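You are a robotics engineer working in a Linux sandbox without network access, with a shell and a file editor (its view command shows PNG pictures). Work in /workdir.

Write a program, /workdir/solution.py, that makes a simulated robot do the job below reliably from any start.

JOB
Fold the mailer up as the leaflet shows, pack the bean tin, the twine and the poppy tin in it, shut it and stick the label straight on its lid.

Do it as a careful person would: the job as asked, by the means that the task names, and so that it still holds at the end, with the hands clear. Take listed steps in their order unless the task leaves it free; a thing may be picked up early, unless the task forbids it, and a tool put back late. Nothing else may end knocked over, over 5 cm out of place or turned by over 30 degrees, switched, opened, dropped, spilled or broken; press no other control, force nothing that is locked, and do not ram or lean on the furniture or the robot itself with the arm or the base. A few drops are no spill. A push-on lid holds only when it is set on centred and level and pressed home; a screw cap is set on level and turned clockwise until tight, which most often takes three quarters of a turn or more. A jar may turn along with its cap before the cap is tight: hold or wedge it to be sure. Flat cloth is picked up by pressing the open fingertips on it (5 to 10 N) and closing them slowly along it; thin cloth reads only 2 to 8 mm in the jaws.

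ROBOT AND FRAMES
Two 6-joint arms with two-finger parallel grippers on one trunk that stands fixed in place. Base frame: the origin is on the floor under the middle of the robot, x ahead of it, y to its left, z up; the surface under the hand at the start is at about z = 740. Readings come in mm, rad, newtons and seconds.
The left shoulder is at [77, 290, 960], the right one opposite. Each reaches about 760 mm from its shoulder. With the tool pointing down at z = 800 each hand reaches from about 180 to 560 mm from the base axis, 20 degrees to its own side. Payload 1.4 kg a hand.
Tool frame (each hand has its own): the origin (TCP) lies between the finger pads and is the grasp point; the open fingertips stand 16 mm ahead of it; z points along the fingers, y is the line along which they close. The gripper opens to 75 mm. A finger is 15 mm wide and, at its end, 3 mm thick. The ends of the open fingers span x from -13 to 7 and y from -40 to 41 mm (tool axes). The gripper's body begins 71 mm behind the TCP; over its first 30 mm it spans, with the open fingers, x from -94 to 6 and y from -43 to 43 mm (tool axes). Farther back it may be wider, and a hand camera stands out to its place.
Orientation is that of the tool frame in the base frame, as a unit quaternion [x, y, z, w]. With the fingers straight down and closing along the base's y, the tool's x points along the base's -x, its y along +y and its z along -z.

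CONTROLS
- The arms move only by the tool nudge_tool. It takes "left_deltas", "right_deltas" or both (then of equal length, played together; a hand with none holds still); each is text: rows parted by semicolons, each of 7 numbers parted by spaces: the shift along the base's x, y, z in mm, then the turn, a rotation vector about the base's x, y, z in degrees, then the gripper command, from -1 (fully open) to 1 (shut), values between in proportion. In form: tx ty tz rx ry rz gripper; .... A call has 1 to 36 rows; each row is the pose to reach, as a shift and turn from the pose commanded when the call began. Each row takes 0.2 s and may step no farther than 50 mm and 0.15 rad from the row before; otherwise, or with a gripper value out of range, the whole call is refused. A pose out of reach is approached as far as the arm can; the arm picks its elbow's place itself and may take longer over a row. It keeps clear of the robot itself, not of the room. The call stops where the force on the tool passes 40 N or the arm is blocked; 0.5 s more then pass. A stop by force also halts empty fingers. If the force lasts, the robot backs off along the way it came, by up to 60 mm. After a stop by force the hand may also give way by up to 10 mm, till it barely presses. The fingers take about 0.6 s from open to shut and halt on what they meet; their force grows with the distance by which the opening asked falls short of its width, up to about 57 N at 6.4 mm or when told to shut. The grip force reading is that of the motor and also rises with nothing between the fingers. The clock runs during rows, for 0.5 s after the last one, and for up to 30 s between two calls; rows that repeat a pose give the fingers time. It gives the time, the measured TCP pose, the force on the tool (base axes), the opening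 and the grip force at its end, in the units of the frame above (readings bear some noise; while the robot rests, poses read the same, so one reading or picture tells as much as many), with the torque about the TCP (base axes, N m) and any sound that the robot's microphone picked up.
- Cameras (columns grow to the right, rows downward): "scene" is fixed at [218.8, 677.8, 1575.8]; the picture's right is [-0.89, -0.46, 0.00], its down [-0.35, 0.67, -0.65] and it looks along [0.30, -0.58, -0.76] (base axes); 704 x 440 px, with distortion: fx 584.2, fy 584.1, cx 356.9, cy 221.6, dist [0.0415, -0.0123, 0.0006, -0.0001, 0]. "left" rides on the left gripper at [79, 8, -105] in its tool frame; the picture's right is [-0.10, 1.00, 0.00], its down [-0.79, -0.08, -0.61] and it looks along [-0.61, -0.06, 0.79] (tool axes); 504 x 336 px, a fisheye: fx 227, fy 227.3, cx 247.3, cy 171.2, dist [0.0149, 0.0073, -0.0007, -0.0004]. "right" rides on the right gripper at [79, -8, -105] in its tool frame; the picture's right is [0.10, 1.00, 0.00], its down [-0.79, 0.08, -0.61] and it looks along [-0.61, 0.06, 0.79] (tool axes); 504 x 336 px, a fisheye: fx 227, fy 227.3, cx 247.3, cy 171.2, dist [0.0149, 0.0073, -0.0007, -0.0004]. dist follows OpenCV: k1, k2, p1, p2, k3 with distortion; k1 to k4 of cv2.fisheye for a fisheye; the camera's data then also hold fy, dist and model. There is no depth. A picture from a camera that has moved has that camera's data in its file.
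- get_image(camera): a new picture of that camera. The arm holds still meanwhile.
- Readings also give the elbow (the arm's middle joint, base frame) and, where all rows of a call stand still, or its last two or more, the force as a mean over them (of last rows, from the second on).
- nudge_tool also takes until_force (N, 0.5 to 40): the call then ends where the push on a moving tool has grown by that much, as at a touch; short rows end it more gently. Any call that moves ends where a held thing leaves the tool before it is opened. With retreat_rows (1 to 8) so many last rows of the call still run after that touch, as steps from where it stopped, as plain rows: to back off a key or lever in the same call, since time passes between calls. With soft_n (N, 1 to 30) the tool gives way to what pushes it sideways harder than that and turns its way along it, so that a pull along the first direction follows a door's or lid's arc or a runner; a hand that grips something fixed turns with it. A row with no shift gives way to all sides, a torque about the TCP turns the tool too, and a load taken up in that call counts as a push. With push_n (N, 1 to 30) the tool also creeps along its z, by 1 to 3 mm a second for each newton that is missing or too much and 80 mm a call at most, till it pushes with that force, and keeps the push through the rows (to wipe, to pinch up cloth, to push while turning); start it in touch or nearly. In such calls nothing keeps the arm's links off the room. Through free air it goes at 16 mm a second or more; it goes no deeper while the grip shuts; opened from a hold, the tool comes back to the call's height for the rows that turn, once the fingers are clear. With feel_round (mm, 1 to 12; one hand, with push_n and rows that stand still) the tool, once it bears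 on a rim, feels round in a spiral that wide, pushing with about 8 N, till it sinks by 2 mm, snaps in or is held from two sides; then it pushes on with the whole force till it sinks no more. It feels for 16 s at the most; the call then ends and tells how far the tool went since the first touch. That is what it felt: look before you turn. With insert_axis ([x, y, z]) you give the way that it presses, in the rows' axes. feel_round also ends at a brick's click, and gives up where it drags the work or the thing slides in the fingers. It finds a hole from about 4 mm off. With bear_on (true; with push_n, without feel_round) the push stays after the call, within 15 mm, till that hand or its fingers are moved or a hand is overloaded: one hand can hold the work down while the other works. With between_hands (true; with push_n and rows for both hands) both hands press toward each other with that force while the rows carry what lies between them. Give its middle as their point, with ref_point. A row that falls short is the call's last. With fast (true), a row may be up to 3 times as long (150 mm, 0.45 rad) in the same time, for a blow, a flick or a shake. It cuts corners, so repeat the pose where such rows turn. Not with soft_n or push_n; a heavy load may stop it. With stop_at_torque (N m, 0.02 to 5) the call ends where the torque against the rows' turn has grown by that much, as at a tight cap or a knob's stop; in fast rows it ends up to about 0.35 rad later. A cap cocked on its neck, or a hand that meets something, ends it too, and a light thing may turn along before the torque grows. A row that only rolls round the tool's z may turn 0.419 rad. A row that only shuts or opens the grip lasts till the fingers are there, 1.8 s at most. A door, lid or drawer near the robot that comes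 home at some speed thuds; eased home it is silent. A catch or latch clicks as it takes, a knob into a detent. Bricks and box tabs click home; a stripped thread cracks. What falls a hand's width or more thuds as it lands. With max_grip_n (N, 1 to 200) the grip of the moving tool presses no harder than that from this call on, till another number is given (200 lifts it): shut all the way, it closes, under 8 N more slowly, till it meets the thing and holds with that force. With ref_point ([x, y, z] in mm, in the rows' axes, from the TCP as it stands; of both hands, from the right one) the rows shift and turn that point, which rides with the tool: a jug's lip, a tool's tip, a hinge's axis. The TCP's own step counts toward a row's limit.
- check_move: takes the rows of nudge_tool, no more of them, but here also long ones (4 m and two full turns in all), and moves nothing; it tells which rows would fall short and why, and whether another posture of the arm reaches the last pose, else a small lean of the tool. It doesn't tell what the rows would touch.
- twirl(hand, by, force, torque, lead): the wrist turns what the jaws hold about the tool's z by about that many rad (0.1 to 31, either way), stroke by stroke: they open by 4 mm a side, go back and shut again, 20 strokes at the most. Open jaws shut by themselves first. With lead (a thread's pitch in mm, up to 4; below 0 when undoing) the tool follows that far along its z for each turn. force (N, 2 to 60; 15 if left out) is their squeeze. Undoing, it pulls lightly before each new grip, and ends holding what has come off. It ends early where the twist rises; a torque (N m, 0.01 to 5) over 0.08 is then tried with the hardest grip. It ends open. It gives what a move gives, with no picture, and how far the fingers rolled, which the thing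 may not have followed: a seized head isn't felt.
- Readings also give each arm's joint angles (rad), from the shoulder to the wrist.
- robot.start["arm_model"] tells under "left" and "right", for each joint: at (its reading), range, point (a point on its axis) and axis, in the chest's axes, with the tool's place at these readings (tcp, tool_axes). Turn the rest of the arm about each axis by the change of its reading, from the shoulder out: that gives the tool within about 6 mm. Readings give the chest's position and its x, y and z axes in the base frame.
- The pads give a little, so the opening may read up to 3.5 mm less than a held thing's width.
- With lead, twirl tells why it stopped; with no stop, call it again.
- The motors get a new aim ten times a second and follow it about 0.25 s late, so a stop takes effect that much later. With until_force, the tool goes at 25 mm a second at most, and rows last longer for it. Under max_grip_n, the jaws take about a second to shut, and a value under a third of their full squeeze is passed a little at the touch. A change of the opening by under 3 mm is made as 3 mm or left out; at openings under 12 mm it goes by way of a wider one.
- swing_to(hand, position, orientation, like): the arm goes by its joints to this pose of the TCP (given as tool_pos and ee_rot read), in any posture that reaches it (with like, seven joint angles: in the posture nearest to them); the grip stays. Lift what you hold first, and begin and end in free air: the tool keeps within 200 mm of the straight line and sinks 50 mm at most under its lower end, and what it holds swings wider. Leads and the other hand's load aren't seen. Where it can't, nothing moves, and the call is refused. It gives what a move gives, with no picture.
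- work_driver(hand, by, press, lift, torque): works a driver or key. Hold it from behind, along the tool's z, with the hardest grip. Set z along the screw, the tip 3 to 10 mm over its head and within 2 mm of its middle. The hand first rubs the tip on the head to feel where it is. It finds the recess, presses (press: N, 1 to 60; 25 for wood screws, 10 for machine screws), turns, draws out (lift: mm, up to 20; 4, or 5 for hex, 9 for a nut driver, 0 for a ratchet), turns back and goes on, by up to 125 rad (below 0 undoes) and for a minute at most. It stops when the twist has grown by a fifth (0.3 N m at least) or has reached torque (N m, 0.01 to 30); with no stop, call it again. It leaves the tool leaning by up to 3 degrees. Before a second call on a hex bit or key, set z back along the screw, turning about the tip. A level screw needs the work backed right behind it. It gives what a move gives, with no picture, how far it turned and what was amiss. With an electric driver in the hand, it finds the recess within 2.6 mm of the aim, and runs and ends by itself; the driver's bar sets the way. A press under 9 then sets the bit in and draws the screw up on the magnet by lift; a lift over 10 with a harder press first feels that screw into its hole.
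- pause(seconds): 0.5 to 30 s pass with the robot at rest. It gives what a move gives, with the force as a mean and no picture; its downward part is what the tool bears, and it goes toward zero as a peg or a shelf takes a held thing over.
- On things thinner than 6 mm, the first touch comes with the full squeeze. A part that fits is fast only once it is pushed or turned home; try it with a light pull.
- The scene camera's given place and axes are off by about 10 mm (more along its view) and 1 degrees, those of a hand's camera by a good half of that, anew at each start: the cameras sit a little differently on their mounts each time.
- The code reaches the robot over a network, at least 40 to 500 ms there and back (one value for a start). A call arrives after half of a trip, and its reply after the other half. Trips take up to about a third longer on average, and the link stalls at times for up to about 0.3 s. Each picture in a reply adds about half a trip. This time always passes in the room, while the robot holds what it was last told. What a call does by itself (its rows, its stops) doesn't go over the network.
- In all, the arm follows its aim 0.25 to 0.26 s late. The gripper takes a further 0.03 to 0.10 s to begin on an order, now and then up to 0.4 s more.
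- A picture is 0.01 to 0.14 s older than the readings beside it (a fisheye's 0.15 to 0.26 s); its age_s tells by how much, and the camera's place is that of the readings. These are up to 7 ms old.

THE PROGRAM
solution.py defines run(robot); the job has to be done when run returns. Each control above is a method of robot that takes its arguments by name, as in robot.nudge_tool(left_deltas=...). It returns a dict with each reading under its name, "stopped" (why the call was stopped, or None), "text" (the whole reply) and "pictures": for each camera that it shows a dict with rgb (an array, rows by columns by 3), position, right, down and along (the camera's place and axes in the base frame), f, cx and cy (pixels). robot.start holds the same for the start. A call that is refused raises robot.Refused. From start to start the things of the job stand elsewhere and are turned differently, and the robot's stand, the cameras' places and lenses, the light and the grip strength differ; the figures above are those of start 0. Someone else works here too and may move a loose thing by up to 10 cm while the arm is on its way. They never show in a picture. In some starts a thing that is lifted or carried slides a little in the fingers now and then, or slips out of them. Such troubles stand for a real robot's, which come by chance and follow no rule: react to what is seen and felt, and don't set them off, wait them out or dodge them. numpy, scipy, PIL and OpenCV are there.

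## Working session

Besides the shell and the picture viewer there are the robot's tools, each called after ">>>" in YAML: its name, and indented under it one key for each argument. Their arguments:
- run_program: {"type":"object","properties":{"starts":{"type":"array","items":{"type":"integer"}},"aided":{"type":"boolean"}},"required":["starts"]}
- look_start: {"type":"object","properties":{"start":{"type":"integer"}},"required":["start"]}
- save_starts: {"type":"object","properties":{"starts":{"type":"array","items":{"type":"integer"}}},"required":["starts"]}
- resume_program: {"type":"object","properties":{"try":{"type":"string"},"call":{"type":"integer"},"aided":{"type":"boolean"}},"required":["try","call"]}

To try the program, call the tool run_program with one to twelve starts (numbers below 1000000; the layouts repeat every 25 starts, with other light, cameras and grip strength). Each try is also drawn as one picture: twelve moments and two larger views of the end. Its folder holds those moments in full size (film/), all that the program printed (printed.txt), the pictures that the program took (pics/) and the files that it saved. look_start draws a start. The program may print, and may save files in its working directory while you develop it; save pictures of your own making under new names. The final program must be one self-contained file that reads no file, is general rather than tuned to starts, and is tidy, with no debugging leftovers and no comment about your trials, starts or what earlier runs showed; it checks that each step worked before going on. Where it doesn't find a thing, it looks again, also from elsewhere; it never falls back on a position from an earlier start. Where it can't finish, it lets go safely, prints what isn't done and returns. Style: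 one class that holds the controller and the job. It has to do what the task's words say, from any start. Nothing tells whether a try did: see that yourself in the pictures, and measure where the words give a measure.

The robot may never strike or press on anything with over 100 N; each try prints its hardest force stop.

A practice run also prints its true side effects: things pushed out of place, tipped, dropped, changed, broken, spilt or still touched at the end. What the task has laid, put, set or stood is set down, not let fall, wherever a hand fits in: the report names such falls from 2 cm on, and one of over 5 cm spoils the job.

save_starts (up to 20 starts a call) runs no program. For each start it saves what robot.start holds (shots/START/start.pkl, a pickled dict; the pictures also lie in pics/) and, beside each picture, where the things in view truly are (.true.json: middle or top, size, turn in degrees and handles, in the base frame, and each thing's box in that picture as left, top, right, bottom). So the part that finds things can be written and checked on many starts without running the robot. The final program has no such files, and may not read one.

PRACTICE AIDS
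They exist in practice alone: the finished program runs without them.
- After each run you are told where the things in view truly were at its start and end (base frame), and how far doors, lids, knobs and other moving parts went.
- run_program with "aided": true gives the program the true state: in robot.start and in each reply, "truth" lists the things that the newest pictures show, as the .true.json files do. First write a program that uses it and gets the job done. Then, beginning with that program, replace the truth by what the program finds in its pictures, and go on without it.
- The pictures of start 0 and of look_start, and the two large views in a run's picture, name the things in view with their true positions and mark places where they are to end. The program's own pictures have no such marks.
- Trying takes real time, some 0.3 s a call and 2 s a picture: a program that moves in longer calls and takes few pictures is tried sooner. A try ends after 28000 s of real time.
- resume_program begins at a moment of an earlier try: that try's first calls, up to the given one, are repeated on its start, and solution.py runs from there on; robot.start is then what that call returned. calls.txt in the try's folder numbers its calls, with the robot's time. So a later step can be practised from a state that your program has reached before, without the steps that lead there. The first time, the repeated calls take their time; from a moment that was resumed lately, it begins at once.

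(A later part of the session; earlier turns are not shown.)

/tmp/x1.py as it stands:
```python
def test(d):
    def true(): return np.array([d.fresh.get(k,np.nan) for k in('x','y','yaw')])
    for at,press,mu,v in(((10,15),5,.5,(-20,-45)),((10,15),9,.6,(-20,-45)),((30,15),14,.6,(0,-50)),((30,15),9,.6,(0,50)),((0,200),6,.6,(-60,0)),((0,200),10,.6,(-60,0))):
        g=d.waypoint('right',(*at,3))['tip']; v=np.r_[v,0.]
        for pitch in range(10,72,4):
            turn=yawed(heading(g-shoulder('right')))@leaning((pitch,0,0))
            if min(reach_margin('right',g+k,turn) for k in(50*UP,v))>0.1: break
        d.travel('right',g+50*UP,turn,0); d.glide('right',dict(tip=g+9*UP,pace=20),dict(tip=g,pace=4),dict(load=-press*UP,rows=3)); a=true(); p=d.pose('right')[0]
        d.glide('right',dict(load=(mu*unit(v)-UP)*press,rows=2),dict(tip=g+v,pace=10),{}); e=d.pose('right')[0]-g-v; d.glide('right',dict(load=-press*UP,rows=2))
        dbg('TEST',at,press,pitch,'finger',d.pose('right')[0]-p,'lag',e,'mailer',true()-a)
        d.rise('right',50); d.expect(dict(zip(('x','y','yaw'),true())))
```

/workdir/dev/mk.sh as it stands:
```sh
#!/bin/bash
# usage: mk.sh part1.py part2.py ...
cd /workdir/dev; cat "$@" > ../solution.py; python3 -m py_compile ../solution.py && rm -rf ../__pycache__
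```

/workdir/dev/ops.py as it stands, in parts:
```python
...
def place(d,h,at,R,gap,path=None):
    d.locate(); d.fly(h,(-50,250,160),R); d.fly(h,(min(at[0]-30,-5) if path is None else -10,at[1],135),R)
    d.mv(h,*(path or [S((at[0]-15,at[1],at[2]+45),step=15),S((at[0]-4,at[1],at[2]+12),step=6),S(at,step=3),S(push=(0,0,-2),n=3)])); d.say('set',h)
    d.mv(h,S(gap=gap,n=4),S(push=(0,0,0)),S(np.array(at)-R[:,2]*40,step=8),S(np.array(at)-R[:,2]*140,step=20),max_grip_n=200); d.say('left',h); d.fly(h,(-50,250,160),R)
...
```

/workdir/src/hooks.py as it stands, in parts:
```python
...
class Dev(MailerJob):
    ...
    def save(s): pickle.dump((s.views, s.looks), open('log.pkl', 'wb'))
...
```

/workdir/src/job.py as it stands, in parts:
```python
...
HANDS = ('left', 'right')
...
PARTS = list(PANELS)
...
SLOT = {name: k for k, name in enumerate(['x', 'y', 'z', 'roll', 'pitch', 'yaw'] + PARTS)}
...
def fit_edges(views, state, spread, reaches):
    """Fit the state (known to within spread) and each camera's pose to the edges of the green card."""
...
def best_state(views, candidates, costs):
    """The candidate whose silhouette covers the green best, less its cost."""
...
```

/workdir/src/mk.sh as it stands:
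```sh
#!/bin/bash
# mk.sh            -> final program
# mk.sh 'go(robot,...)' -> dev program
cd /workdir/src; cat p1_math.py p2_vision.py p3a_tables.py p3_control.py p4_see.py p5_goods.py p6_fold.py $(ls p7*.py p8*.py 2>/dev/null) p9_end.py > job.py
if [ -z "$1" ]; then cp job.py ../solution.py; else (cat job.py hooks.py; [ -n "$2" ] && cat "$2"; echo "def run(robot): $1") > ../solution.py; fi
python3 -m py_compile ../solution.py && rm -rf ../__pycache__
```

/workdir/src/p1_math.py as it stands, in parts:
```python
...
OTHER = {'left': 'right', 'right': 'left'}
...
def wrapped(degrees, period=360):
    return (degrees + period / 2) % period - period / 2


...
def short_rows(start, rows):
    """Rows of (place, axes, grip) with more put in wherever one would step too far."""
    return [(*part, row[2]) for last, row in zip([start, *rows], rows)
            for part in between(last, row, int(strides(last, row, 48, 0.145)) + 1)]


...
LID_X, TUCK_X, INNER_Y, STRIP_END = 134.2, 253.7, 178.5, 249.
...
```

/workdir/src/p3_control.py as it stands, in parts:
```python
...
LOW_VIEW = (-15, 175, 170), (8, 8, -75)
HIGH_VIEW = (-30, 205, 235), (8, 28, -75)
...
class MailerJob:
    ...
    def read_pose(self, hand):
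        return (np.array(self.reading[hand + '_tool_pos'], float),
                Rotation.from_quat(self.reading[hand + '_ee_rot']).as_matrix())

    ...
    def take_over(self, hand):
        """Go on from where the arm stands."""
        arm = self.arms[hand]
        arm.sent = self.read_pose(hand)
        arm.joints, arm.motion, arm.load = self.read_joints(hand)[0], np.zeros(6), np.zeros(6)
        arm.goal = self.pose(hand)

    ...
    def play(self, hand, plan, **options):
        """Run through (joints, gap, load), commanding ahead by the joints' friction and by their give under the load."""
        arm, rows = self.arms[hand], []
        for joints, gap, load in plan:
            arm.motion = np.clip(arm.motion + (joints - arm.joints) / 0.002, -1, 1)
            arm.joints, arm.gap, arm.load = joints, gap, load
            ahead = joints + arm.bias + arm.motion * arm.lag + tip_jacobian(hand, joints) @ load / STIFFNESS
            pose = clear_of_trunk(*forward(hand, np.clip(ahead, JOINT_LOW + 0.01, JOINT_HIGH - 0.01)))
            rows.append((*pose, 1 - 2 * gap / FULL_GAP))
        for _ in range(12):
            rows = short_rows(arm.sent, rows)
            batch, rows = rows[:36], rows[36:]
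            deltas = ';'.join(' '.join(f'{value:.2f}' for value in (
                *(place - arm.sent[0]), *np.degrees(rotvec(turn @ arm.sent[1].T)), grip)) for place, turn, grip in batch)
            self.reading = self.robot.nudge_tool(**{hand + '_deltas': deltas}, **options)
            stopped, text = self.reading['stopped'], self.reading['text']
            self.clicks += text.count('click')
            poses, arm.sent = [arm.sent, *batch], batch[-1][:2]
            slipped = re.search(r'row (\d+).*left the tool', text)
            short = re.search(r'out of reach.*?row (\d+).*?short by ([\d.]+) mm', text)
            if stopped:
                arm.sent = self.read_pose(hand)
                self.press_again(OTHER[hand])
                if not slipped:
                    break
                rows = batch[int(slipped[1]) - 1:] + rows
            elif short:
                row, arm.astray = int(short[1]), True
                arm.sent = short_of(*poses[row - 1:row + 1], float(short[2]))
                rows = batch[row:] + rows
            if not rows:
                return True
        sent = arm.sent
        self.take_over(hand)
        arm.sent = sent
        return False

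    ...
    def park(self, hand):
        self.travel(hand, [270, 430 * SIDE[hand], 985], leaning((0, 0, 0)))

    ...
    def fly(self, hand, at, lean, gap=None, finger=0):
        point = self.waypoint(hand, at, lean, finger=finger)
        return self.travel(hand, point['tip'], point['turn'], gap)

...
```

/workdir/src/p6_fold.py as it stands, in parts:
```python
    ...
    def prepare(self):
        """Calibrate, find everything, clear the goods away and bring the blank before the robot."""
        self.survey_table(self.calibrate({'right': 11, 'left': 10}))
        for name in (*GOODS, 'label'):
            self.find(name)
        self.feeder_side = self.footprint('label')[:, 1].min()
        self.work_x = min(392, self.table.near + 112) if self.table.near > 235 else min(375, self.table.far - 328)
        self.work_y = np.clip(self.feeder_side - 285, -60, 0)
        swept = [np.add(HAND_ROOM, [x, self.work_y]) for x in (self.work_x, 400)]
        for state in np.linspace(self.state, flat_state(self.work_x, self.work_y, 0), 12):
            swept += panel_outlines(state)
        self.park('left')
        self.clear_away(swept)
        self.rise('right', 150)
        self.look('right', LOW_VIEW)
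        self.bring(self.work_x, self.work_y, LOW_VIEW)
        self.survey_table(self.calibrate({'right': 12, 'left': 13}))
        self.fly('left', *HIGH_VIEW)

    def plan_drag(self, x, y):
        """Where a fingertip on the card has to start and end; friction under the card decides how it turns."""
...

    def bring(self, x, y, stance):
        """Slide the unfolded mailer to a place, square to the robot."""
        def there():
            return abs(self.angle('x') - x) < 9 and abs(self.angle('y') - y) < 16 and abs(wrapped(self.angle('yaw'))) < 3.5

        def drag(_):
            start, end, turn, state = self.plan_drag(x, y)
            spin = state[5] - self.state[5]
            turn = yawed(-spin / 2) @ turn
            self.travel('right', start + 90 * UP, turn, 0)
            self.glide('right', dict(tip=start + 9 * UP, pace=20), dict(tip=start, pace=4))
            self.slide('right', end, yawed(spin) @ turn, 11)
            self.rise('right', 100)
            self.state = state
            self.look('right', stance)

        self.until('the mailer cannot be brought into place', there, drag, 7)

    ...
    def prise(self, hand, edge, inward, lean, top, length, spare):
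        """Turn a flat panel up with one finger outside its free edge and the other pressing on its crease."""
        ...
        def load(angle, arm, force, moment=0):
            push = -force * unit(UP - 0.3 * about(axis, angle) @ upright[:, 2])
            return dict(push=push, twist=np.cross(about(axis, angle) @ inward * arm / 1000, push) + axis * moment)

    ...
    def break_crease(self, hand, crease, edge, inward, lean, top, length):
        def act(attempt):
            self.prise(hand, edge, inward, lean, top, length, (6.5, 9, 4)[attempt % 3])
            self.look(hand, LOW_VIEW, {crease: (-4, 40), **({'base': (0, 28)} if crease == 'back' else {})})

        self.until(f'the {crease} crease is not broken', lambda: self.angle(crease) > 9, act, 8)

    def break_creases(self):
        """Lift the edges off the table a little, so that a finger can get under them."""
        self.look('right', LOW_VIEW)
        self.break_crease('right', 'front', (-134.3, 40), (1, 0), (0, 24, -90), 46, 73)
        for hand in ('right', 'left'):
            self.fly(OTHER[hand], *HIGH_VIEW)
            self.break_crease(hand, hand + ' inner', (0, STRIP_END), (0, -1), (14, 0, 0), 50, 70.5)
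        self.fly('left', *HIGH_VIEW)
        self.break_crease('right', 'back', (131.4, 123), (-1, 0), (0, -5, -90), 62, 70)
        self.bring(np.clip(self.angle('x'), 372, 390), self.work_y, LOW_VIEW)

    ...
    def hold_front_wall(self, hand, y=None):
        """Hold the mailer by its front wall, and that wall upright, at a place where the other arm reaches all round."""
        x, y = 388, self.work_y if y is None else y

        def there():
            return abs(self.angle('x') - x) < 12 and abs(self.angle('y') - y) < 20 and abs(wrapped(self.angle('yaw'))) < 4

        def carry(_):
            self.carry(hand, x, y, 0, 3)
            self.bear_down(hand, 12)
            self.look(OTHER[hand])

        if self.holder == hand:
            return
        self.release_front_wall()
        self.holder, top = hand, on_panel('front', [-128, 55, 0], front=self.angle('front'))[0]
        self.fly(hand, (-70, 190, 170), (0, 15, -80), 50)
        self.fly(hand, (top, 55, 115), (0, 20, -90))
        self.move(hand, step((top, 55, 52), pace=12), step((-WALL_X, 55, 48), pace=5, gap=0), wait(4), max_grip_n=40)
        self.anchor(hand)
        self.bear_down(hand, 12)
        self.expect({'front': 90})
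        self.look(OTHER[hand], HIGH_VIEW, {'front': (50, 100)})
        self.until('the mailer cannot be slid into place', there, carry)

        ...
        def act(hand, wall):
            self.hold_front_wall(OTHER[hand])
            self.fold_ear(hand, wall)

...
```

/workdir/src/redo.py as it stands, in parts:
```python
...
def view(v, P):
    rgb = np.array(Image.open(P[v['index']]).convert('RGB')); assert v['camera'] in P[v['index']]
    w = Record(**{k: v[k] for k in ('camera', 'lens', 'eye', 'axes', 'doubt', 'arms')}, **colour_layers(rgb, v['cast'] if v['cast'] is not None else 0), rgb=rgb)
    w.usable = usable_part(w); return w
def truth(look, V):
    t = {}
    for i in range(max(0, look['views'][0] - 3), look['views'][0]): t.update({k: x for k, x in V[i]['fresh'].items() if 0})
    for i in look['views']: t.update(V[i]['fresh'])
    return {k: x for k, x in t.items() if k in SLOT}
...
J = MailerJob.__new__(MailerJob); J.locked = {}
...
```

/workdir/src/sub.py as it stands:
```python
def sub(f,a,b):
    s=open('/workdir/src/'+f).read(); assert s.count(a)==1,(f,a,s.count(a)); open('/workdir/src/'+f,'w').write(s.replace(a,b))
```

```bash
cd /workdir; ls runs/087_start8 | head; cat runs/087_start8/printed.txt | head; sed -n 232,256p runs/087_start8/calls.txt | cut -c1-200; python3 - <<'E'
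import pickle
D=pickle.load(open('/workdir/runs/087_start8/log.pkl','rb'))
for v in D[0]:
    if v['call'] in (231,232,233,251,252,253): print(v['call'],v['camera'],v['index'],v['things'].get('label'))
E
cat src/x1.py
```

```text
calls.txt
dbg.txt
film
film.png
log.pkl
pics
printed.txt
solution.py
st
Setback in breaking the creases: the left inner crease is not broken.
Setback in the left wall: the left strip does not rise.
Setback in the left wall: the left strip does not rise.
Not done: the left wall, packing, the wings, shutting the lid, laying the label, pressing the label on.
232 494.7 s get_image
233 495.2 s get_image
234 497.2 s nudge_tool
235 500.7 s nudge_tool
236 503.2 s nudge_tool
237 505.2 s nudge_tool
238 506.4 s nudge_tool
239 509.3 s nudge_tool
240 511.6 s nudge_tool
241 513.0 s nudge_tool
242 514.9 s nudge_tool
243 516.4 s nudge_tool
244 518.4 s nudge_tool
245 519.8 s nudge_tool
246 521.8 s nudge_tool
247 525.4 s nudge_tool
248 526.6 s nudge_tool
249 530.1 s nudge_tool
250 533.3 s nudge_tool
251 533.6 s get_image
252 534.2 s get_image
253 534.6 s get_image
254 538.8 s nudge_tool
255 541.2 s nudge_tool
256 543.3 s nudge_tool
231 right 72 (array([369.75338593, 378.49332965, 815.        ]), np.float64(-54.22340604533903), 0)
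232 left 73 (array([369.75338593, 378.49332965, 815.        ]), np.float64(-54.22340604533903), 0)
233 scene 74 (array([369.75338593, 378.49332965, 815.        ]), np.float64(-54.22340604533903), 0)
251 left 75 (array([369.75338593, 378.49332965, 815.        ]), np.float64(-54.22340604533903), 0)
252 right 76 (array([369.75338593, 378.49332965, 815.        ]), np.float64(-54.22340604533903), 0)
253 scene 77 (array([369.75338593, 378.49332965, 815.        ]), np.float64(-54.22340604533903), 0)
def seen(d, hand):
    v = MailerJob.see(d, hand); v.doubt = 20, 0.08
    keep = d.state.copy()
    if 'x' in d.fresh: d.expect({k: d.fresh[k] for k in ('x', 'y', 'yaw')})
    fit = fit_edges([v], d.state, np.zeros(len(SLOT)), (30, 20, 14, 9, 5, 3, 3)); v = corrected(v, fit.camera)
    e, A = hand_camera(hand, d.errors(hand), np.zeros(3), np.eye(3)); R = v.axes @ A.T; tip = v.eye - R @ e
    o, B = d.site(hand); d.state = keep; g = d.opening(hand) / 2
    dbg('      cam %d %.2f' % (fit.found, fit.share), B.T @ (tip - R[:, 1] * g - o), B.T @ (tip + R[:, 1] * g - o), 'tilt %.1f' % np.degrees(np.arcsin(R[2, 1])))
def test(d):
    play = d.play
    def spy(hand, plan, **o):
        ok = play(hand, plan, **o)
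        if d.watch and d.where(hand)[2] < 9: seen(d, hand)
        return ok
    d.watch = True; d.__class__.play_ = None
    Dev.glide_ = None
    import types
    old = Dev.play
    def play2(s, hand, plan, **o):
        ok = old(s, hand, plan, **o)
        if s.watch and s.where(hand)[2] < 9: seen(s, hand)
        return ok
    Dev.play = play2
    d.look('right', LOW_VIEW)
    for hand, args in (('right', ((-134.3, 40), (1, 0), (0, 24, -90), 16, 73)), ('right', ((0, STRIP_END), (0, -1), (14, 0, 0), 16, 70.5)),
                       ('right', ((131.4, 123), (-1, 0), (0, -5, -90), 16, 70)), ('left', ((0, STRIP_END), (0, -1), (14, 0, 0), 16, 70.5))):
        d.fly(OTHER[hand], *HIGH_VIEW); dbg('-----', hand, args[0]); d.prise(hand, *args, -3.3); d.look(hand, LOW_VIEW)
```

```bash
cd /workdir; ls runs/087_start8/pics | sed -n 74,80p; python3 -c "
from PIL import Image
import glob
f=sorted(glob.glob('runs/087_start8/pics/*.png'))
print(len(f), f[75],f[77])
a=Image.open(f[77]).resize((1056,660)); b=Image.open(f[75]).resize((756,504))
c=Image.new('RGB',(1812,660)); c.paste(a,(0,0)); c.paste(b,(1056,0)); c.save('/tmp/a.png')"
```

```text
127_right.png
128_left.json
128_left.png
129_scene.json
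129_scene.png
132_scene.json
132_scene.png
207 runs/087_start8/pics/267_right.png runs/087_start8/pics/269_scene.png
```

View /tmp/a.png

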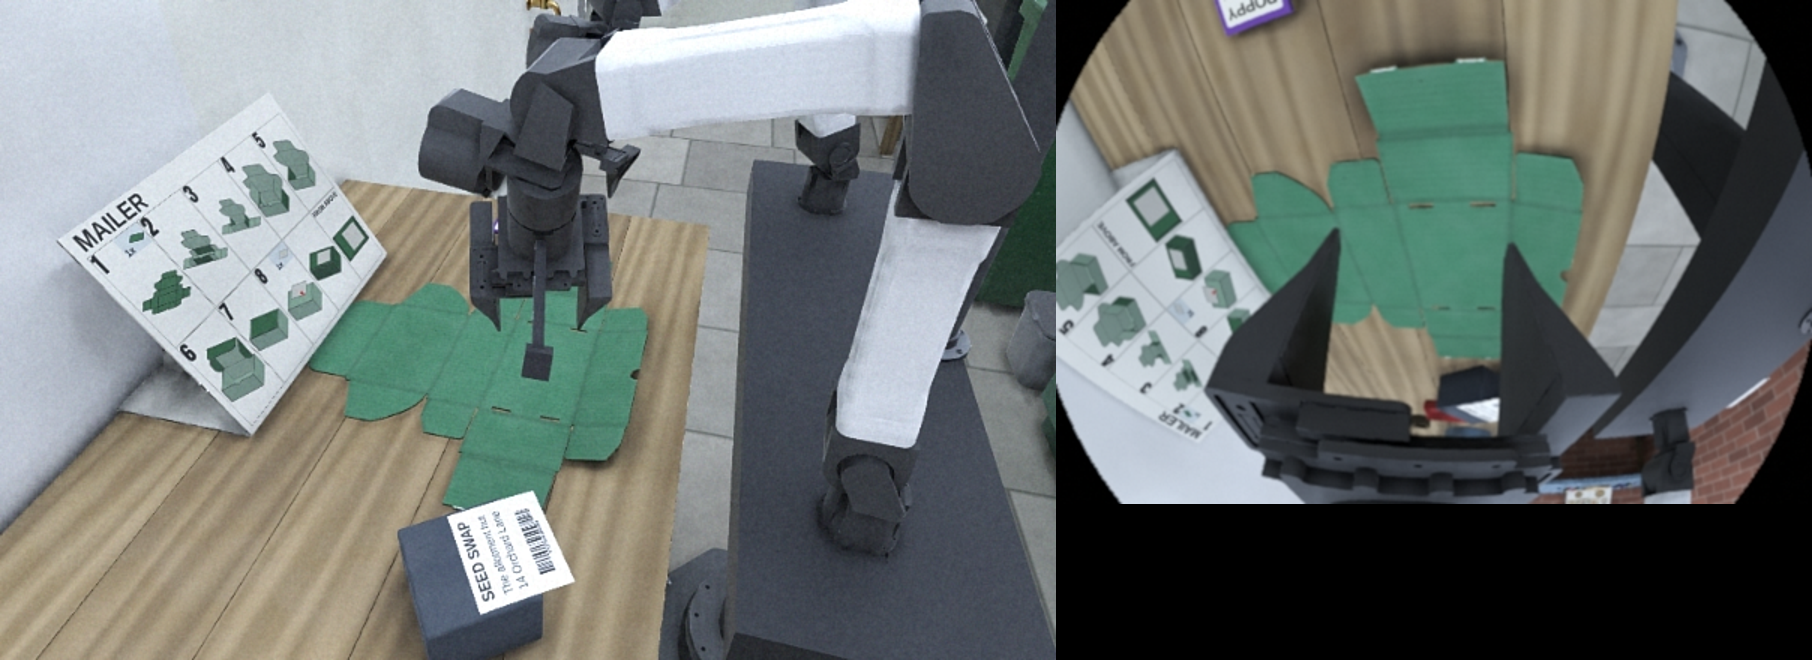

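```bash
cd /workdir/src; cat redo.py off.py sub.py; sed -n '/^def model_edges/,$p' p2_vision.py | head -5; grep -n '^def \|^class ' p1_math.py p2_vision.py; sed -n '/^def fit_edges/,/^def [a-z_]*(.*):$/p' p2_vision.py
```

```text
# redo.py RUN [look numbers]: re-fit logged looks offline; overlay in /tmp/a.png (yellow fit, red truth)
exec(open('/workdir/src/off.py').read())
from PIL import Image
def short(k): return k.replace('left ', 'L').replace('right ', 'R').replace('front_ear', 'fe').replace('back_ear', 'be')
def load(run):
    d = glob.glob(f'/workdir/runs/{run}*')[0]; V, L = pickle.load(open(d + '/log.pkl', 'rb'))
    P = sorted(glob.glob(d + '/pics/*.png'), key=lambda p: int(p.split('/')[-1].split('_')[0])); P = P[len(P) - (max(v['index'] for v in V) + 1):]
    return d, {v['index']: v for v in V}, L, P
def view(v, P):
    rgb = np.array(Image.open(P[v['index']]).convert('RGB')); assert v['camera'] in P[v['index']]
    w = Record(**{k: v[k] for k in ('camera', 'lens', 'eye', 'axes', 'doubt', 'arms')}, **colour_layers(rgb, v['cast'] if v['cast'] is not None else 0), rgb=rgb)
    w.usable = usable_part(w); return w
def truth(look, V):
    t = {}
    for i in range(max(0, look['views'][0] - 3), look['views'][0]): t.update({k: x for k, x in V[i]['fresh'].items() if 0})
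    for i in look['views']: t.update(V[i]['fresh'])
    return {k: x for k, x in t.items() if k in SLOT}
def draw(views, states, out='/tmp/a.png'):
    ims = []
    for w in views:
        im = w.rgb.copy()
        for st, col in zip(states, ((255, 0, 0), (255, 255, 0))):
            for p in project(w, silhouette(w, panel_frames(st))[1]): cv2.circle(im, tuple(np.int32(p)), 1, col, -1)
        ims.append(cv2.resize(im, (int(im.shape[1] * 336 / im.shape[0]), 336)))
    return np.hstack(ims)
J = MailerJob.__new__(MailerJob); J.locked = {}
def refit(look, V, P, views=None):
    views = views or [view(V[i], P) for i in look['views']]; J.state = look['prior'].copy(); J.locked = look.get('locked', {}); return views, J.estimate(views, look['unsure'])
if __name__ == '__main__':
    d, V, L, P = load(sys.argv[1]); rows = []
    for n, look in enumerate(L):
        call = V[look['views'][-1]]['call']
        if len(sys.argv) > 2 and str(call) not in sys.argv[2:]: continue
        views, fit = refit(look, V, P); t = truth(look, V); st = fit.state.copy()
        for k, x in t.items(): st[SLOT[k]] = x
        print(call, fit.found, '%.2f' % fit.share, ' '.join('%s%+.0f' % (short(k), fit.state[SLOT[k]] - x) for k, x in t.items() if abs(fit.state[SLOT[k]] - x) > 2.5), '|', ' '.join('%s=%.0f' % (short(k), fit.state[SLOT[k]]) for k in look['unsure']))
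        if len(sys.argv) > 2: rows.append(draw(views, [st, fit.state]))
    if rows: Image.fromarray(np.vstack(rows[-3:])).save('/tmp/a.png')
import pickle,json,glob,time,sys
exec(open('/workdir/src/job.py').read())
np.set_printoptions(precision=1,suppress=True,linewidth=200)
class Fake:
    Refused=ValueError
    def __init__(s,start): s.start=start
    def get_image(s,camera): return s.start
def sub(f,a,b):
    s=open('/workdir/src/'+f).read(); assert s.count(a)==1,(f,a,s.count(a)); open('/workdir/src/'+f,'w').write(s.replace(a,b))
p1_math.py:25:def unit(vector):
p1_math.py:29:def rotation(vector):
p1_math.py:34:def rotvec(matrix):
p1_math.py:38:def about(axis, degrees):
p1_math.py:42:def yawed(degrees):
p1_math.py:46:def pitched(degrees):
p1_math.py:51:def heading(vector):
p1_math.py:55:def wrapped(degrees, period=360):
p1_math.py:59:def level(degrees):
p1_math.py:64:def leaning(lean):
p1_math.py:97:def shoulder(hand):
p1_math.py:101:def chain(hand, joints):
p1_math.py:115:def forward(hand, joints):
p1_math.py:119:def inverse(hand, place, turn):
p1_math.py:139:def reach_margin(hand, tip, turn):
p1_math.py:143:def reaching(hand, tips, roll=0):
p1_math.py:152:def within_reach(hand, tip, turn):
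p1_math.py:159:def tip_jacobian(hand, joints):
p1_math.py:165:def gravity_torques(hand, joints):
p1_math.py:172:def true_pose(hand, errors, joints, motion):
p1_math.py:181:def hand_camera(hand, errors, tip, turn):
p1_math.py:189:def clear_of_trunk(place, turn):
p1_math.py:196:def between(start, end, count):
p1_math.py:203:def short_of(start, end, distance):
p1_math.py:209:def strides(start, end, shift, turn):
p1_math.py:214:def short_rows(start, rows):
p1_math.py:227:def oblong(x0, x1, y0, y1):
p1_math.py:231:def mailer_panels():
p1_math.py:270:def flat_state(x, y, yaw):
p1_math.py:274:def panel_frames(state):
p1_math.py:285:def panel(name, **angles):
p1_math.py:295:def on_panel(name, point, **angles):
p1_math.py:300:def panel_outlines(state):
p2_vision.py:7:def project(view, points):
p2_vision.py:21:def sight_lines(view, pixels):
p2_vision.py:34:def onto_level(view, lines, height=TABLE):
p2_vision.py:39:def sample(image, pixels):
p2_vision.py:44:def tints(rgb):
p2_vision.py:49:def colour_cast(rgb):
p2_vision.py:56:def colour_layers(rgb, cast):
p2_vision.py:67:def usable_part(view):
p2_vision.py:78:def map_points():
p2_vision.py:83:def drawn(outlines):
p2_vision.py:92:def from_above(view, layer):
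p2_vision.py:98:def edge_marks(spacing=7):
p2_vision.py:111:def blank_raster():
p2_vision.py:121:def carried_by():
p2_vision.py:135:def depths(frames, eye, lines):
p2_vision.py:147:def unhidden(view, lines, distances):
p2_vision.py:155:def silhouette(view, frames):
p2_vision.py:172:def edge_offsets(view, pixels, normals, reach):
p2_vision.py:187:def corrected(view, change):
p2_vision.py:192:def fit_edges(views, state, spread, reaches):
p2_vision.py:233:def green_votes(view):
p2_vision.py:238:def best_state(views, candidates, costs):
p2_vision.py:253:def search_table(view, state, yaws):
p2_vision.py:279:def colour_of(view, name):
p2_vision.py:295:def blobs(mask, sure):
p2_vision.py:304:def fit_shape(view, contour, shape):
def fit_edges(views, state, spread, reaches):
    """Fit the state (known to within spread) and each camera's pose to the edges of the green card."""
    size = len(state)
    scale = np.concatenate([spread, *(np.repeat(view.doubt, 3) for view in views)])
    solution = np.zeros(len(scale))
    for reach in reaches:
        change = solution * scale
        frames = panel_frames(state + change[:size])
        axes = np.einsum('kij,kj->ki', frames[0], CREASE_AXES)
        pivots = np.einsum('kij,kj->ki', frames[0], CREASE_POINTS) + frames[1]
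        blocks, misses, trusts = [], [], []
        for k, view in enumerate(views):
            own = slice(size + 6 * k, size + 6 * k + 6)
            view = corrected(view, change[own])
            parts, points, normals = silhouette(view, frames)
            if len(parts) == 0:
                continue
            pixels = project(view, points)
            miss, trust = edge_offsets(view, pixels, normals, reach)
            slope = np.column_stack([((project(view, points + step) - pixels) * normals).sum(1) for step in np.eye(3)])
            block = np.zeros((len(parts), len(scale)))
            block[:, :3] = slope
            block[:, 3:6] = np.radians(np.cross(points - state[:3], slope) @ yawed(state[5]))
            block[:, 6:size] = np.radians((np.cross(points[:, None] - pivots, slope[:, None]) * axes).sum(2)) * CARRIED[parts]
            block[:, own] = -np.hstack([slope, np.cross(points - view.eye, slope)])
            blocks.append(block * scale), misses.append(miss), trusts.append(trust)
        if not blocks:
            return Record(state=state, found=0, share=0, spread=spread)
        block, miss, trust = np.vstack(blocks), np.concatenate(misses), np.concatenate(trusts)
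        move, noise = np.zeros(len(scale)), max(1, reach / 4)
        for _ in range(4):
            weight = trust / (1 + ((miss - block @ move) / noise) ** 2) ** 2 / noise ** 2
            normal = block.T @ (block * weight[:, None]) + np.eye(len(scale))
            move = np.linalg.solve(normal, block.T @ (weight * miss) - solution)
        solution += move
    found = int(((trust > 0) & (np.abs(miss - block @ move) < 1.5)).sum())
    change, covariance = solution * scale, np.linalg.inv(normal) * np.outer(scale, scale)
    return Record(state=state + change[:size], spread=np.sqrt(np.diag(covariance))[:size], found=found,
                  share=found / len(miss), camera=change[size:size + 6], camera_cover=covariance[size:size + 6, size:size + 6])


def green_votes(view):
```

```bash
cd /workdir/src; cat > x7.py <<'E'
import sys; sys.argv=['x']
exec(open('/workdir/src/redo.py').read().split("if __name__")[0])
def make(rest, top, ear, wall):
    def estimate(self, views, unsure):
        state = self.state.copy()
        spread = np.r_[12, 12, 0.7, 0.6, 0.6, 4, 0.3, np.full(len(PARTS) - 1, rest)]
        for k in SLOT:
            if k.endswith('top'): spread[SLOT[k]] = top
            if k.endswith('ear'): spread[SLOT[k]] = ear
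            if k in ('front','back'): spread[SLOT[k]] = wall
        for crease in unsure:
            spread[SLOT[crease]] = 10
        for crease, angle in self.locked.items():
            state[SLOT[crease]], spread[SLOT[crease]] = angle, 0.2
        for reaches in ((12, 7), (7, 4, 3)):
            for crease, (low, high) in unsure.items():
                trials = np.tile(state, (int((high - low) / 4) + 2, 1))
                trials[1:, SLOT[crease]] = np.linspace(low, high, len(trials) - 1)
                if crease == 'base':
                    trials[:, SLOT['back']] = np.maximum(trials[:, SLOT['back']], trials[:, SLOT['base']])
                often_hidden = crease.endswith(('ear', 'wing'))
                state = best_state(views, trials, 0.4 * often_hidden * np.abs(trials[:, SLOT[crease]] - self.angle(crease)))
            fit = fit_edges(views, state, spread, reaches)
            state = fit.state
        return fit
    return estimate
data=[]
for run in ('087_start2','087_start3','087_start7','087_start8'):
    d,V,L,P=load(run); S=[]
    for look in L:
        t=truth(look,V)
        if t.get('front',0)>60 and 'left outer' not in look['locked']: S.append((look,[view(V[i],P) for i in look['views']],t,V[look['views'][-1]]['call']))
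    data.append(S)
for var in ((4,4,4,4),(4,0.3,4,4),(2,0.3,1,4),(1,0.3,0.3,4)):
    est=make(*var); E=[]; t0=time.time()
    for S in data:
        last=None
        for look,views,t,call in S:
            st=look['prior'].copy()
            if last is not None:
                same=np.abs(st-last[0])<1e-9; st[same]=last[1][same]
            else:
                for h in HANDS: st[SLOT[h+' inner']]+=st[SLOT[h+' top']]; st[SLOT[h+' top']]=0
            J.state=st; J.locked=look['locked']; fit=est(J,views,look['unsure']); last=look['fit'],fit.state
            E.append([fit.state[SLOT[k]]-t[k] if k in t else np.nan for k in ('x','y','yaw','front','back')]+[fit.share])
    E=np.array(E); print(var,len(E),'mean',np.round(np.nanmean(E,0),2).tolist(),'sd',np.round(np.nanstd(E,0),2).tolist(),'max',np.nanmax(np.abs(E),0),round(time.time()-t0))
E
./mk.sh; timeout 550 python3 x7.py
```

```text
(4, 4, 4, 4) 76 mean [-0.51, 1.09, -0.09, 1.1, -0.56, 0.85] sd [1.19, 1.38, 0.38, 1.38, 1.7, 0.05] max [ 4.9  3.8  1.4  4.9 10.5  0.9] 31
(4, 0.3, 4, 4) 76 mean [-0.52, 1.09, -0.09, 1.17, -0.59, 0.84] sd [1.2, 1.36, 0.38, 1.4, 1.71, 0.05] max [ 4.9  3.8  1.4  4.9 10.4  0.9] 31
(2, 0.3, 1, 4) 76 mean [-0.5, 1.06, -0.09, 1.23, -0.26, 0.84] sd [1.18, 1.37, 0.37, 1.5, 2.25, 0.05] max [ 4.9  3.9  1.3  5.  10.6  0.9] 34
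(1, 0.3, 0.3, 4) 76 mean [-0.47, 1.06, -0.1, 1.22, -0.22, 0.82] sd [1.16, 1.51, 0.36, 1.49, 2.12, 0.06] max [ 4.9  3.9  1.2  5.1 10.4  0.9] 32
```

```bash
cd /workdir/src
python3 - <<'E'
exec(open('/workdir/src/sub.py').read())
sub('p4_see.py',"""        for crease in unsure:
            spread[SLOT[crease]] = 10
""","""        spread[[SLOT[hand + ' top'] for hand in HANDS]] = 0.3
        for crease in unsure:
            spread[SLOT[crease]] = 10
""")
sub('p3_control.py',"""            if stopped:
                arm.sent = self.read_pose(hand)
                self.press_again""","""            if stopped:
                arm.sent, arm.astray = self.read_pose(hand), True
                self.press_again""")
sub('p3_control.py',"""        arm.sent = self.read_pose(hand)
        if arm.load.any() and""","""        arm.sent, arm.astray = self.read_pose(hand), True
        if arm.load.any() and""")
sub('p3_control.py',"""        for _ in range(12):
            rows = short_rows(arm.sent, rows)
""","""        for _ in range(12):
            if not rows:
                return True
            rows = short_rows(arm.sent, rows)
""")
sub('p3_control.py',"""                rows = batch[row:] + rows
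            if not rows:
                return True
""","""                rows = batch[row:] + rows
""")
sub('p6_fold.py',"""            self.state = state
            self.look('right', stance)
""","""            self.state = state
            self.look('right', LOW_VIEW, {'base': (0, 28)} if self.angle('back') > 8 else None)
""")
sub('p6_fold.py',"""    def bring(self, x, y, stance):
        \"\"\"Slide the unfolded mailer to a place, square to the robot.\"\"\"
        def there():
            return abs(self.angle('x') - x) < 9 and abs(self.angle('y') - y) < 16 and abs(wrapped(self.angle('yaw'))) < 3.5

        def drag(_):
            start, end, turn, state = self.plan_drag(x, y)
""","""    def near(self, x, y, slack):
        \"\"\"Whether the mailer lies at this place, square to the robot, within (mm, mm, degrees).\"\"\"
        return bool(np.all(np.abs([self.angle('x') - x, self.angle('y') - y, wrapped(self.angle('yaw'))]) < slack))

    def bring(self, x, y):
        \"\"\"Slide the unfolded mailer to a place.\"\"\"
        def drag(_):
            start, end, turn, state = self.plan_drag(x, y)
""")
sub('p6_fold.py',"""brought into place', there, drag, 7)""","""brought into place', lambda: self.near(x, y, (9, 16, 3.5)), drag, 7)""")
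sub('p6_fold.py',"self.bring(self.work_x, self.work_y, LOW_VIEW)","self.bring(self.work_x, self.work_y)")
sub('p6_fold.py',"self.bring(np.clip(self.angle('x'), 372, 390), self.work_y, LOW_VIEW)","self.bring(np.clip(self.angle('x'), 372, 390), self.work_y)")
sub('p6_fold.py',"""        def act(attempt):
            self.prise(hand, edge""","""        def act(attempt):
            if not self.near(self.work_x, self.work_y, (22, 26, 7)):
                self.park('left')
                self.bring(self.work_x, self.work_y)
            self.fly(OTHER[hand], *HIGH_VIEW)
            self.prise(hand, edge""")
sub('p6_fold.py',"""        for hand in ('right', 'left'):
            self.fly(OTHER[hand], *HIGH_VIEW)
            self.break_crease(hand, hand + ' inner', (0, STRIP_END), (0, -1), (14, 0, 0), 50, 70.5)
        self.fly('left', *HIGH_VIEW)
""","""        for hand in ('right', 'left'):
            self.break_crease(hand, hand + ' inner', (0, STRIP_END), (0, -1), (14, 0, 0), 50, 70.5)
""")
sub('p6_fold.py',"""        def there():
            return abs(self.angle('x') - x) < 12 and abs(self.angle('y') - y) < 20 and abs(wrapped(self.angle('yaw'))) < 4

""","")
sub('p6_fold.py',"""slid into place', there, carry)""","""slid into place', lambda: self.near(x, y, (12, 20, 4)), carry)""")
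E
grep -n 'bring(' p*.py; sed -n '/^def best_state/,/^def search_table/p' p2_vision.py; sed -n '/^def short_rows/,/^def /p' p1_math.py
cat > t1.py <<'E'
def test(d):
    d.quiet = (); d.detail = ('prise',)
    d.break_creases()
E
./mk.sh "go(robot,'087_start8/172',limit=900,extra=test)" t1.py
```

```text
p6_fold.py:18:        self.bring(self.work_x, self.work_y)
p6_fold.py:50:    def bring(self, x, y):
p6_fold.py:135:                self.bring(self.work_x, self.work_y)
p6_fold.py:149:        self.bring(np.clip(self.angle('x'), 372, 390), self.work_y)
def best_state(views, candidates, costs):
    """The candidate whose silhouette covers the green best, less its cost."""
    scores = -np.array(costs, float)
    frames = [panel_frames(state) for state in candidates]
    corners = np.vstack([np.vstack(panel_outlines(state)) for state in candidates])
    for view in views:
        pixels = project(view, corners)
        low, high = (np.clip(bound, 0, view.bright.shape[::-1]).astype(int) for bound in (pixels.min(0) - 15, pixels.max(0) + 15))
        grid = np.stack(np.meshgrid(*(np.arange(a, b, 4) for a, b in zip(low, high))), -1).reshape(-1, 2)
        votes, lines = green_votes(view)[grid[:, 1], grid[:, 0]], sight_lines(view, grid)
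        keep = (votes != 0) & ((votes > 0) | unhidden(view, lines, np.inf))
        scores += [np.isfinite(depths(frame, view.eye, lines[keep])).any(0) @ votes[keep] for frame in frames]
    return candidates[int(scores.argmax())]


def search_table(view, state, yaws):
def short_rows(start, rows):
    """Rows of (place, axes, grip) with more put in wherever one would step too far."""
    return [(*part, row[2]) for last, row in zip([start, *rows], rows)
            for part in between(last, row, int(strides(last, row, 48, 0.145)) + 1)]


# ---------------------------------------------------------------- the mailer

CARD = 3.
WALL_X, WALL_Y, WALL_HEIGHT = 61.3, 98.9, 73.
LID_X, TUCK_X, INNER_Y, STRIP_END = 134.2, 253.7, 178.5, 249.


def oblong(x0, x1, y0, y1):
```

>>> resume_program:
  try: "087_start8"
  call: 172
  aided: true

```text
start 8: the program ran to its end; ended at 851 s after 272 calls; force stops 0; side effects: none; picture: runs/088_start8/film.png
truly, at the start (base frame, mm): mailer middle [355.0, 63.0, 741.0], turned -86.0 degrees; bean tin middle [266.0, -197.0, 748.0], turned 103.0 degrees; mailer inside top [359.0, 63.0, 743.0], turned -86.0 degrees; twine middle [453.0, -296.0, 749.0], turned 150.0 degrees; poppy tin middle [532.0, -178.0, 748.0], turned -14.0 degrees; label middle [370.0, 376.0, 815.0], turned -55.0 degrees; mailer front wall middle [257.0, 56.0, 741.0], turned to 0.0 degrees (shut 90.0, open 0.0); mailer left front ear middle [249.0, 178.0, 741.0], turned to -0.0 degrees (shut 90.0, open 0.0); mailer left outer wall middle [345.0, 197.0, 741.0], turned to 0.0 degrees (shut 90.0, open 0.0); mailer right front ear middle [267.0, -67.0, 741.0], turned to -0.0 degrees (shut 90.0, open 0.0); mailer left wall top middle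 [342.0, 237.0, 741.0], turned to 0.0 degrees (shut 90.0, open 0.0); mailer right outer wall middle [364.0, -72.0, 741.0], turned to -0.0 degrees (shut 90.0, open 0.0); mailer back wall middle [453.0, 70.0, 741.0], turned to -0.0 degrees (shut 90.0, open 0.0); mailer left inner wall middle [339.0, 276.0, 741.0], turned to 0.0 degrees (shut 90.0, open 0.0); mailer left back ear middle [442.0, 192.0, 741.0], turned to 0.0 degrees (shut 90.0, open 0.0); mailer right wall top middle [367.0, -112.0, 741.0], turned to 0.0 degrees (shut 90.0, open 0.0)
truly, at the end (base frame, mm): mailer middle [401.0, -5.0, 742.0], turned -89.0 degrees; bean tin middle [551.0, -357.0, 748.0], turned -1.0 degrees; mailer inside top [405.0, -5.0, 743.0], turned -89.0 degrees; twine middle [468.0, -356.0, 749.0], turned 75.0 degrees; poppy tin middle [551.0, -286.0, 748.0], turned 0.0 degrees; label middle [370.0, 376.0, 815.0], turned -55.0 degrees; mailer right wall top middle [404.0, -180.0, 742.0], turned to -0.0 degrees (shut 90.0, open 0.0); mailer right inner wall middle [405.0, -219.0, 742.0], turned to 0.0 degrees (shut 90.0, open 0.0); mailer right outer wall middle [403.0, -140.0, 742.0], turned to 0.0 degrees (shut 90.0, open 0.0); mailer right front ear middle [307.0, -130.0, 742.0], turned to 0.2 degrees (shut 90.0, open 0.0); mailer right back ear middle [500.0, -126.0, 742.0], turned to 0.0 degrees (shut 90.0, open 0.0); mailer left inner wall middle [398.0, 209.0, 742.0], turned to 0.0 degrees (shut 90.0, open 0.0); mailer left wall top middle [399.0, 169.0, 742.0], turned to -0.0 degrees (shut 90.0, open 0.0); mailer left outer wall middle [399.0, 130.0, 742.0], turned to -0.0 degrees (shut 90.0, open 0.0); mailer front wall middle [304.0, -7.0, 742.0], turned to 0.8 degrees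 (shut 90.0, open 0.0); mailer left front ear middle [303.0, 116.0, 742.0], turned to 0.0 degrees (shut 90.0, open 0.0)
truly, parts that move: mailer front wall turns from 90 (shut) to 0 (open) degrees: 0 at the start, -0.2 to 1 on the way, 0.8 at the end; mailer left front ear turns from 90 (shut) to 0 (open) degrees: -0 at the start, -0 to 0.1 on the way, 0 at the end; mailer left outer wall turns from 90 (shut) to 0 (open) degrees: 0 at the start, 0 to 0 on the way, -0 at the end; mailer right front ear turns from 90 (shut) to 0 (open) degrees: -0 at the start, -0 to 0.2 on the way, 0.2 at the end; mailer left wall top turns from 90 (shut) to 0 (open) degrees: 0 at the start, 0 to 0 on the way, -0 at the end; mailer right outer wall turns from 90 (shut) to 0 (open) degrees: -0 at the start, -0 to -0 on the way, 0 at the end; mailer back wall turns from 90 (shut) to 0 (open) degrees: -0 at the start, -0 to -0 on the way, -0 at the end; mailer left inner wall turns from 90 (shut) to 0 (open) degrees: 0 at the start, 0 to 0 on the way, 0 at the end
creases()
    ~~~~~~~~~~~~~~~^^
  File "solution.py", line 1484, in break_creases
    self.break_crease('right', 'front', (-134.3, 40), (1, 0), (0, 24, -90), 46, 73)
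    ~~~~~~~~~~~~~~~~~^^^^^^^^^^^^^^^^^^^^^^^^^^^^^^^^^^^^^^^^^^^^^^^^^^^^^^^^^^^^^^
  File "solution.py", line 1479, in break_crease
    self.until(f'the {crease} crease is not broken', lambda: self.angle(crease) > 9, act, 8)
    ~~~~~~~~~~^^^^^^^^^^^^^^^^^^^^^^^^^^^^^^^^^^^^^^^^^^^^^^^^^^^^^^^^^^^^^^^^^^^^^^^^^^^^^^
  File "solution.py", line 952, in until
    raise RuntimeError(what)
RuntimeError: the front crease is not broken
```

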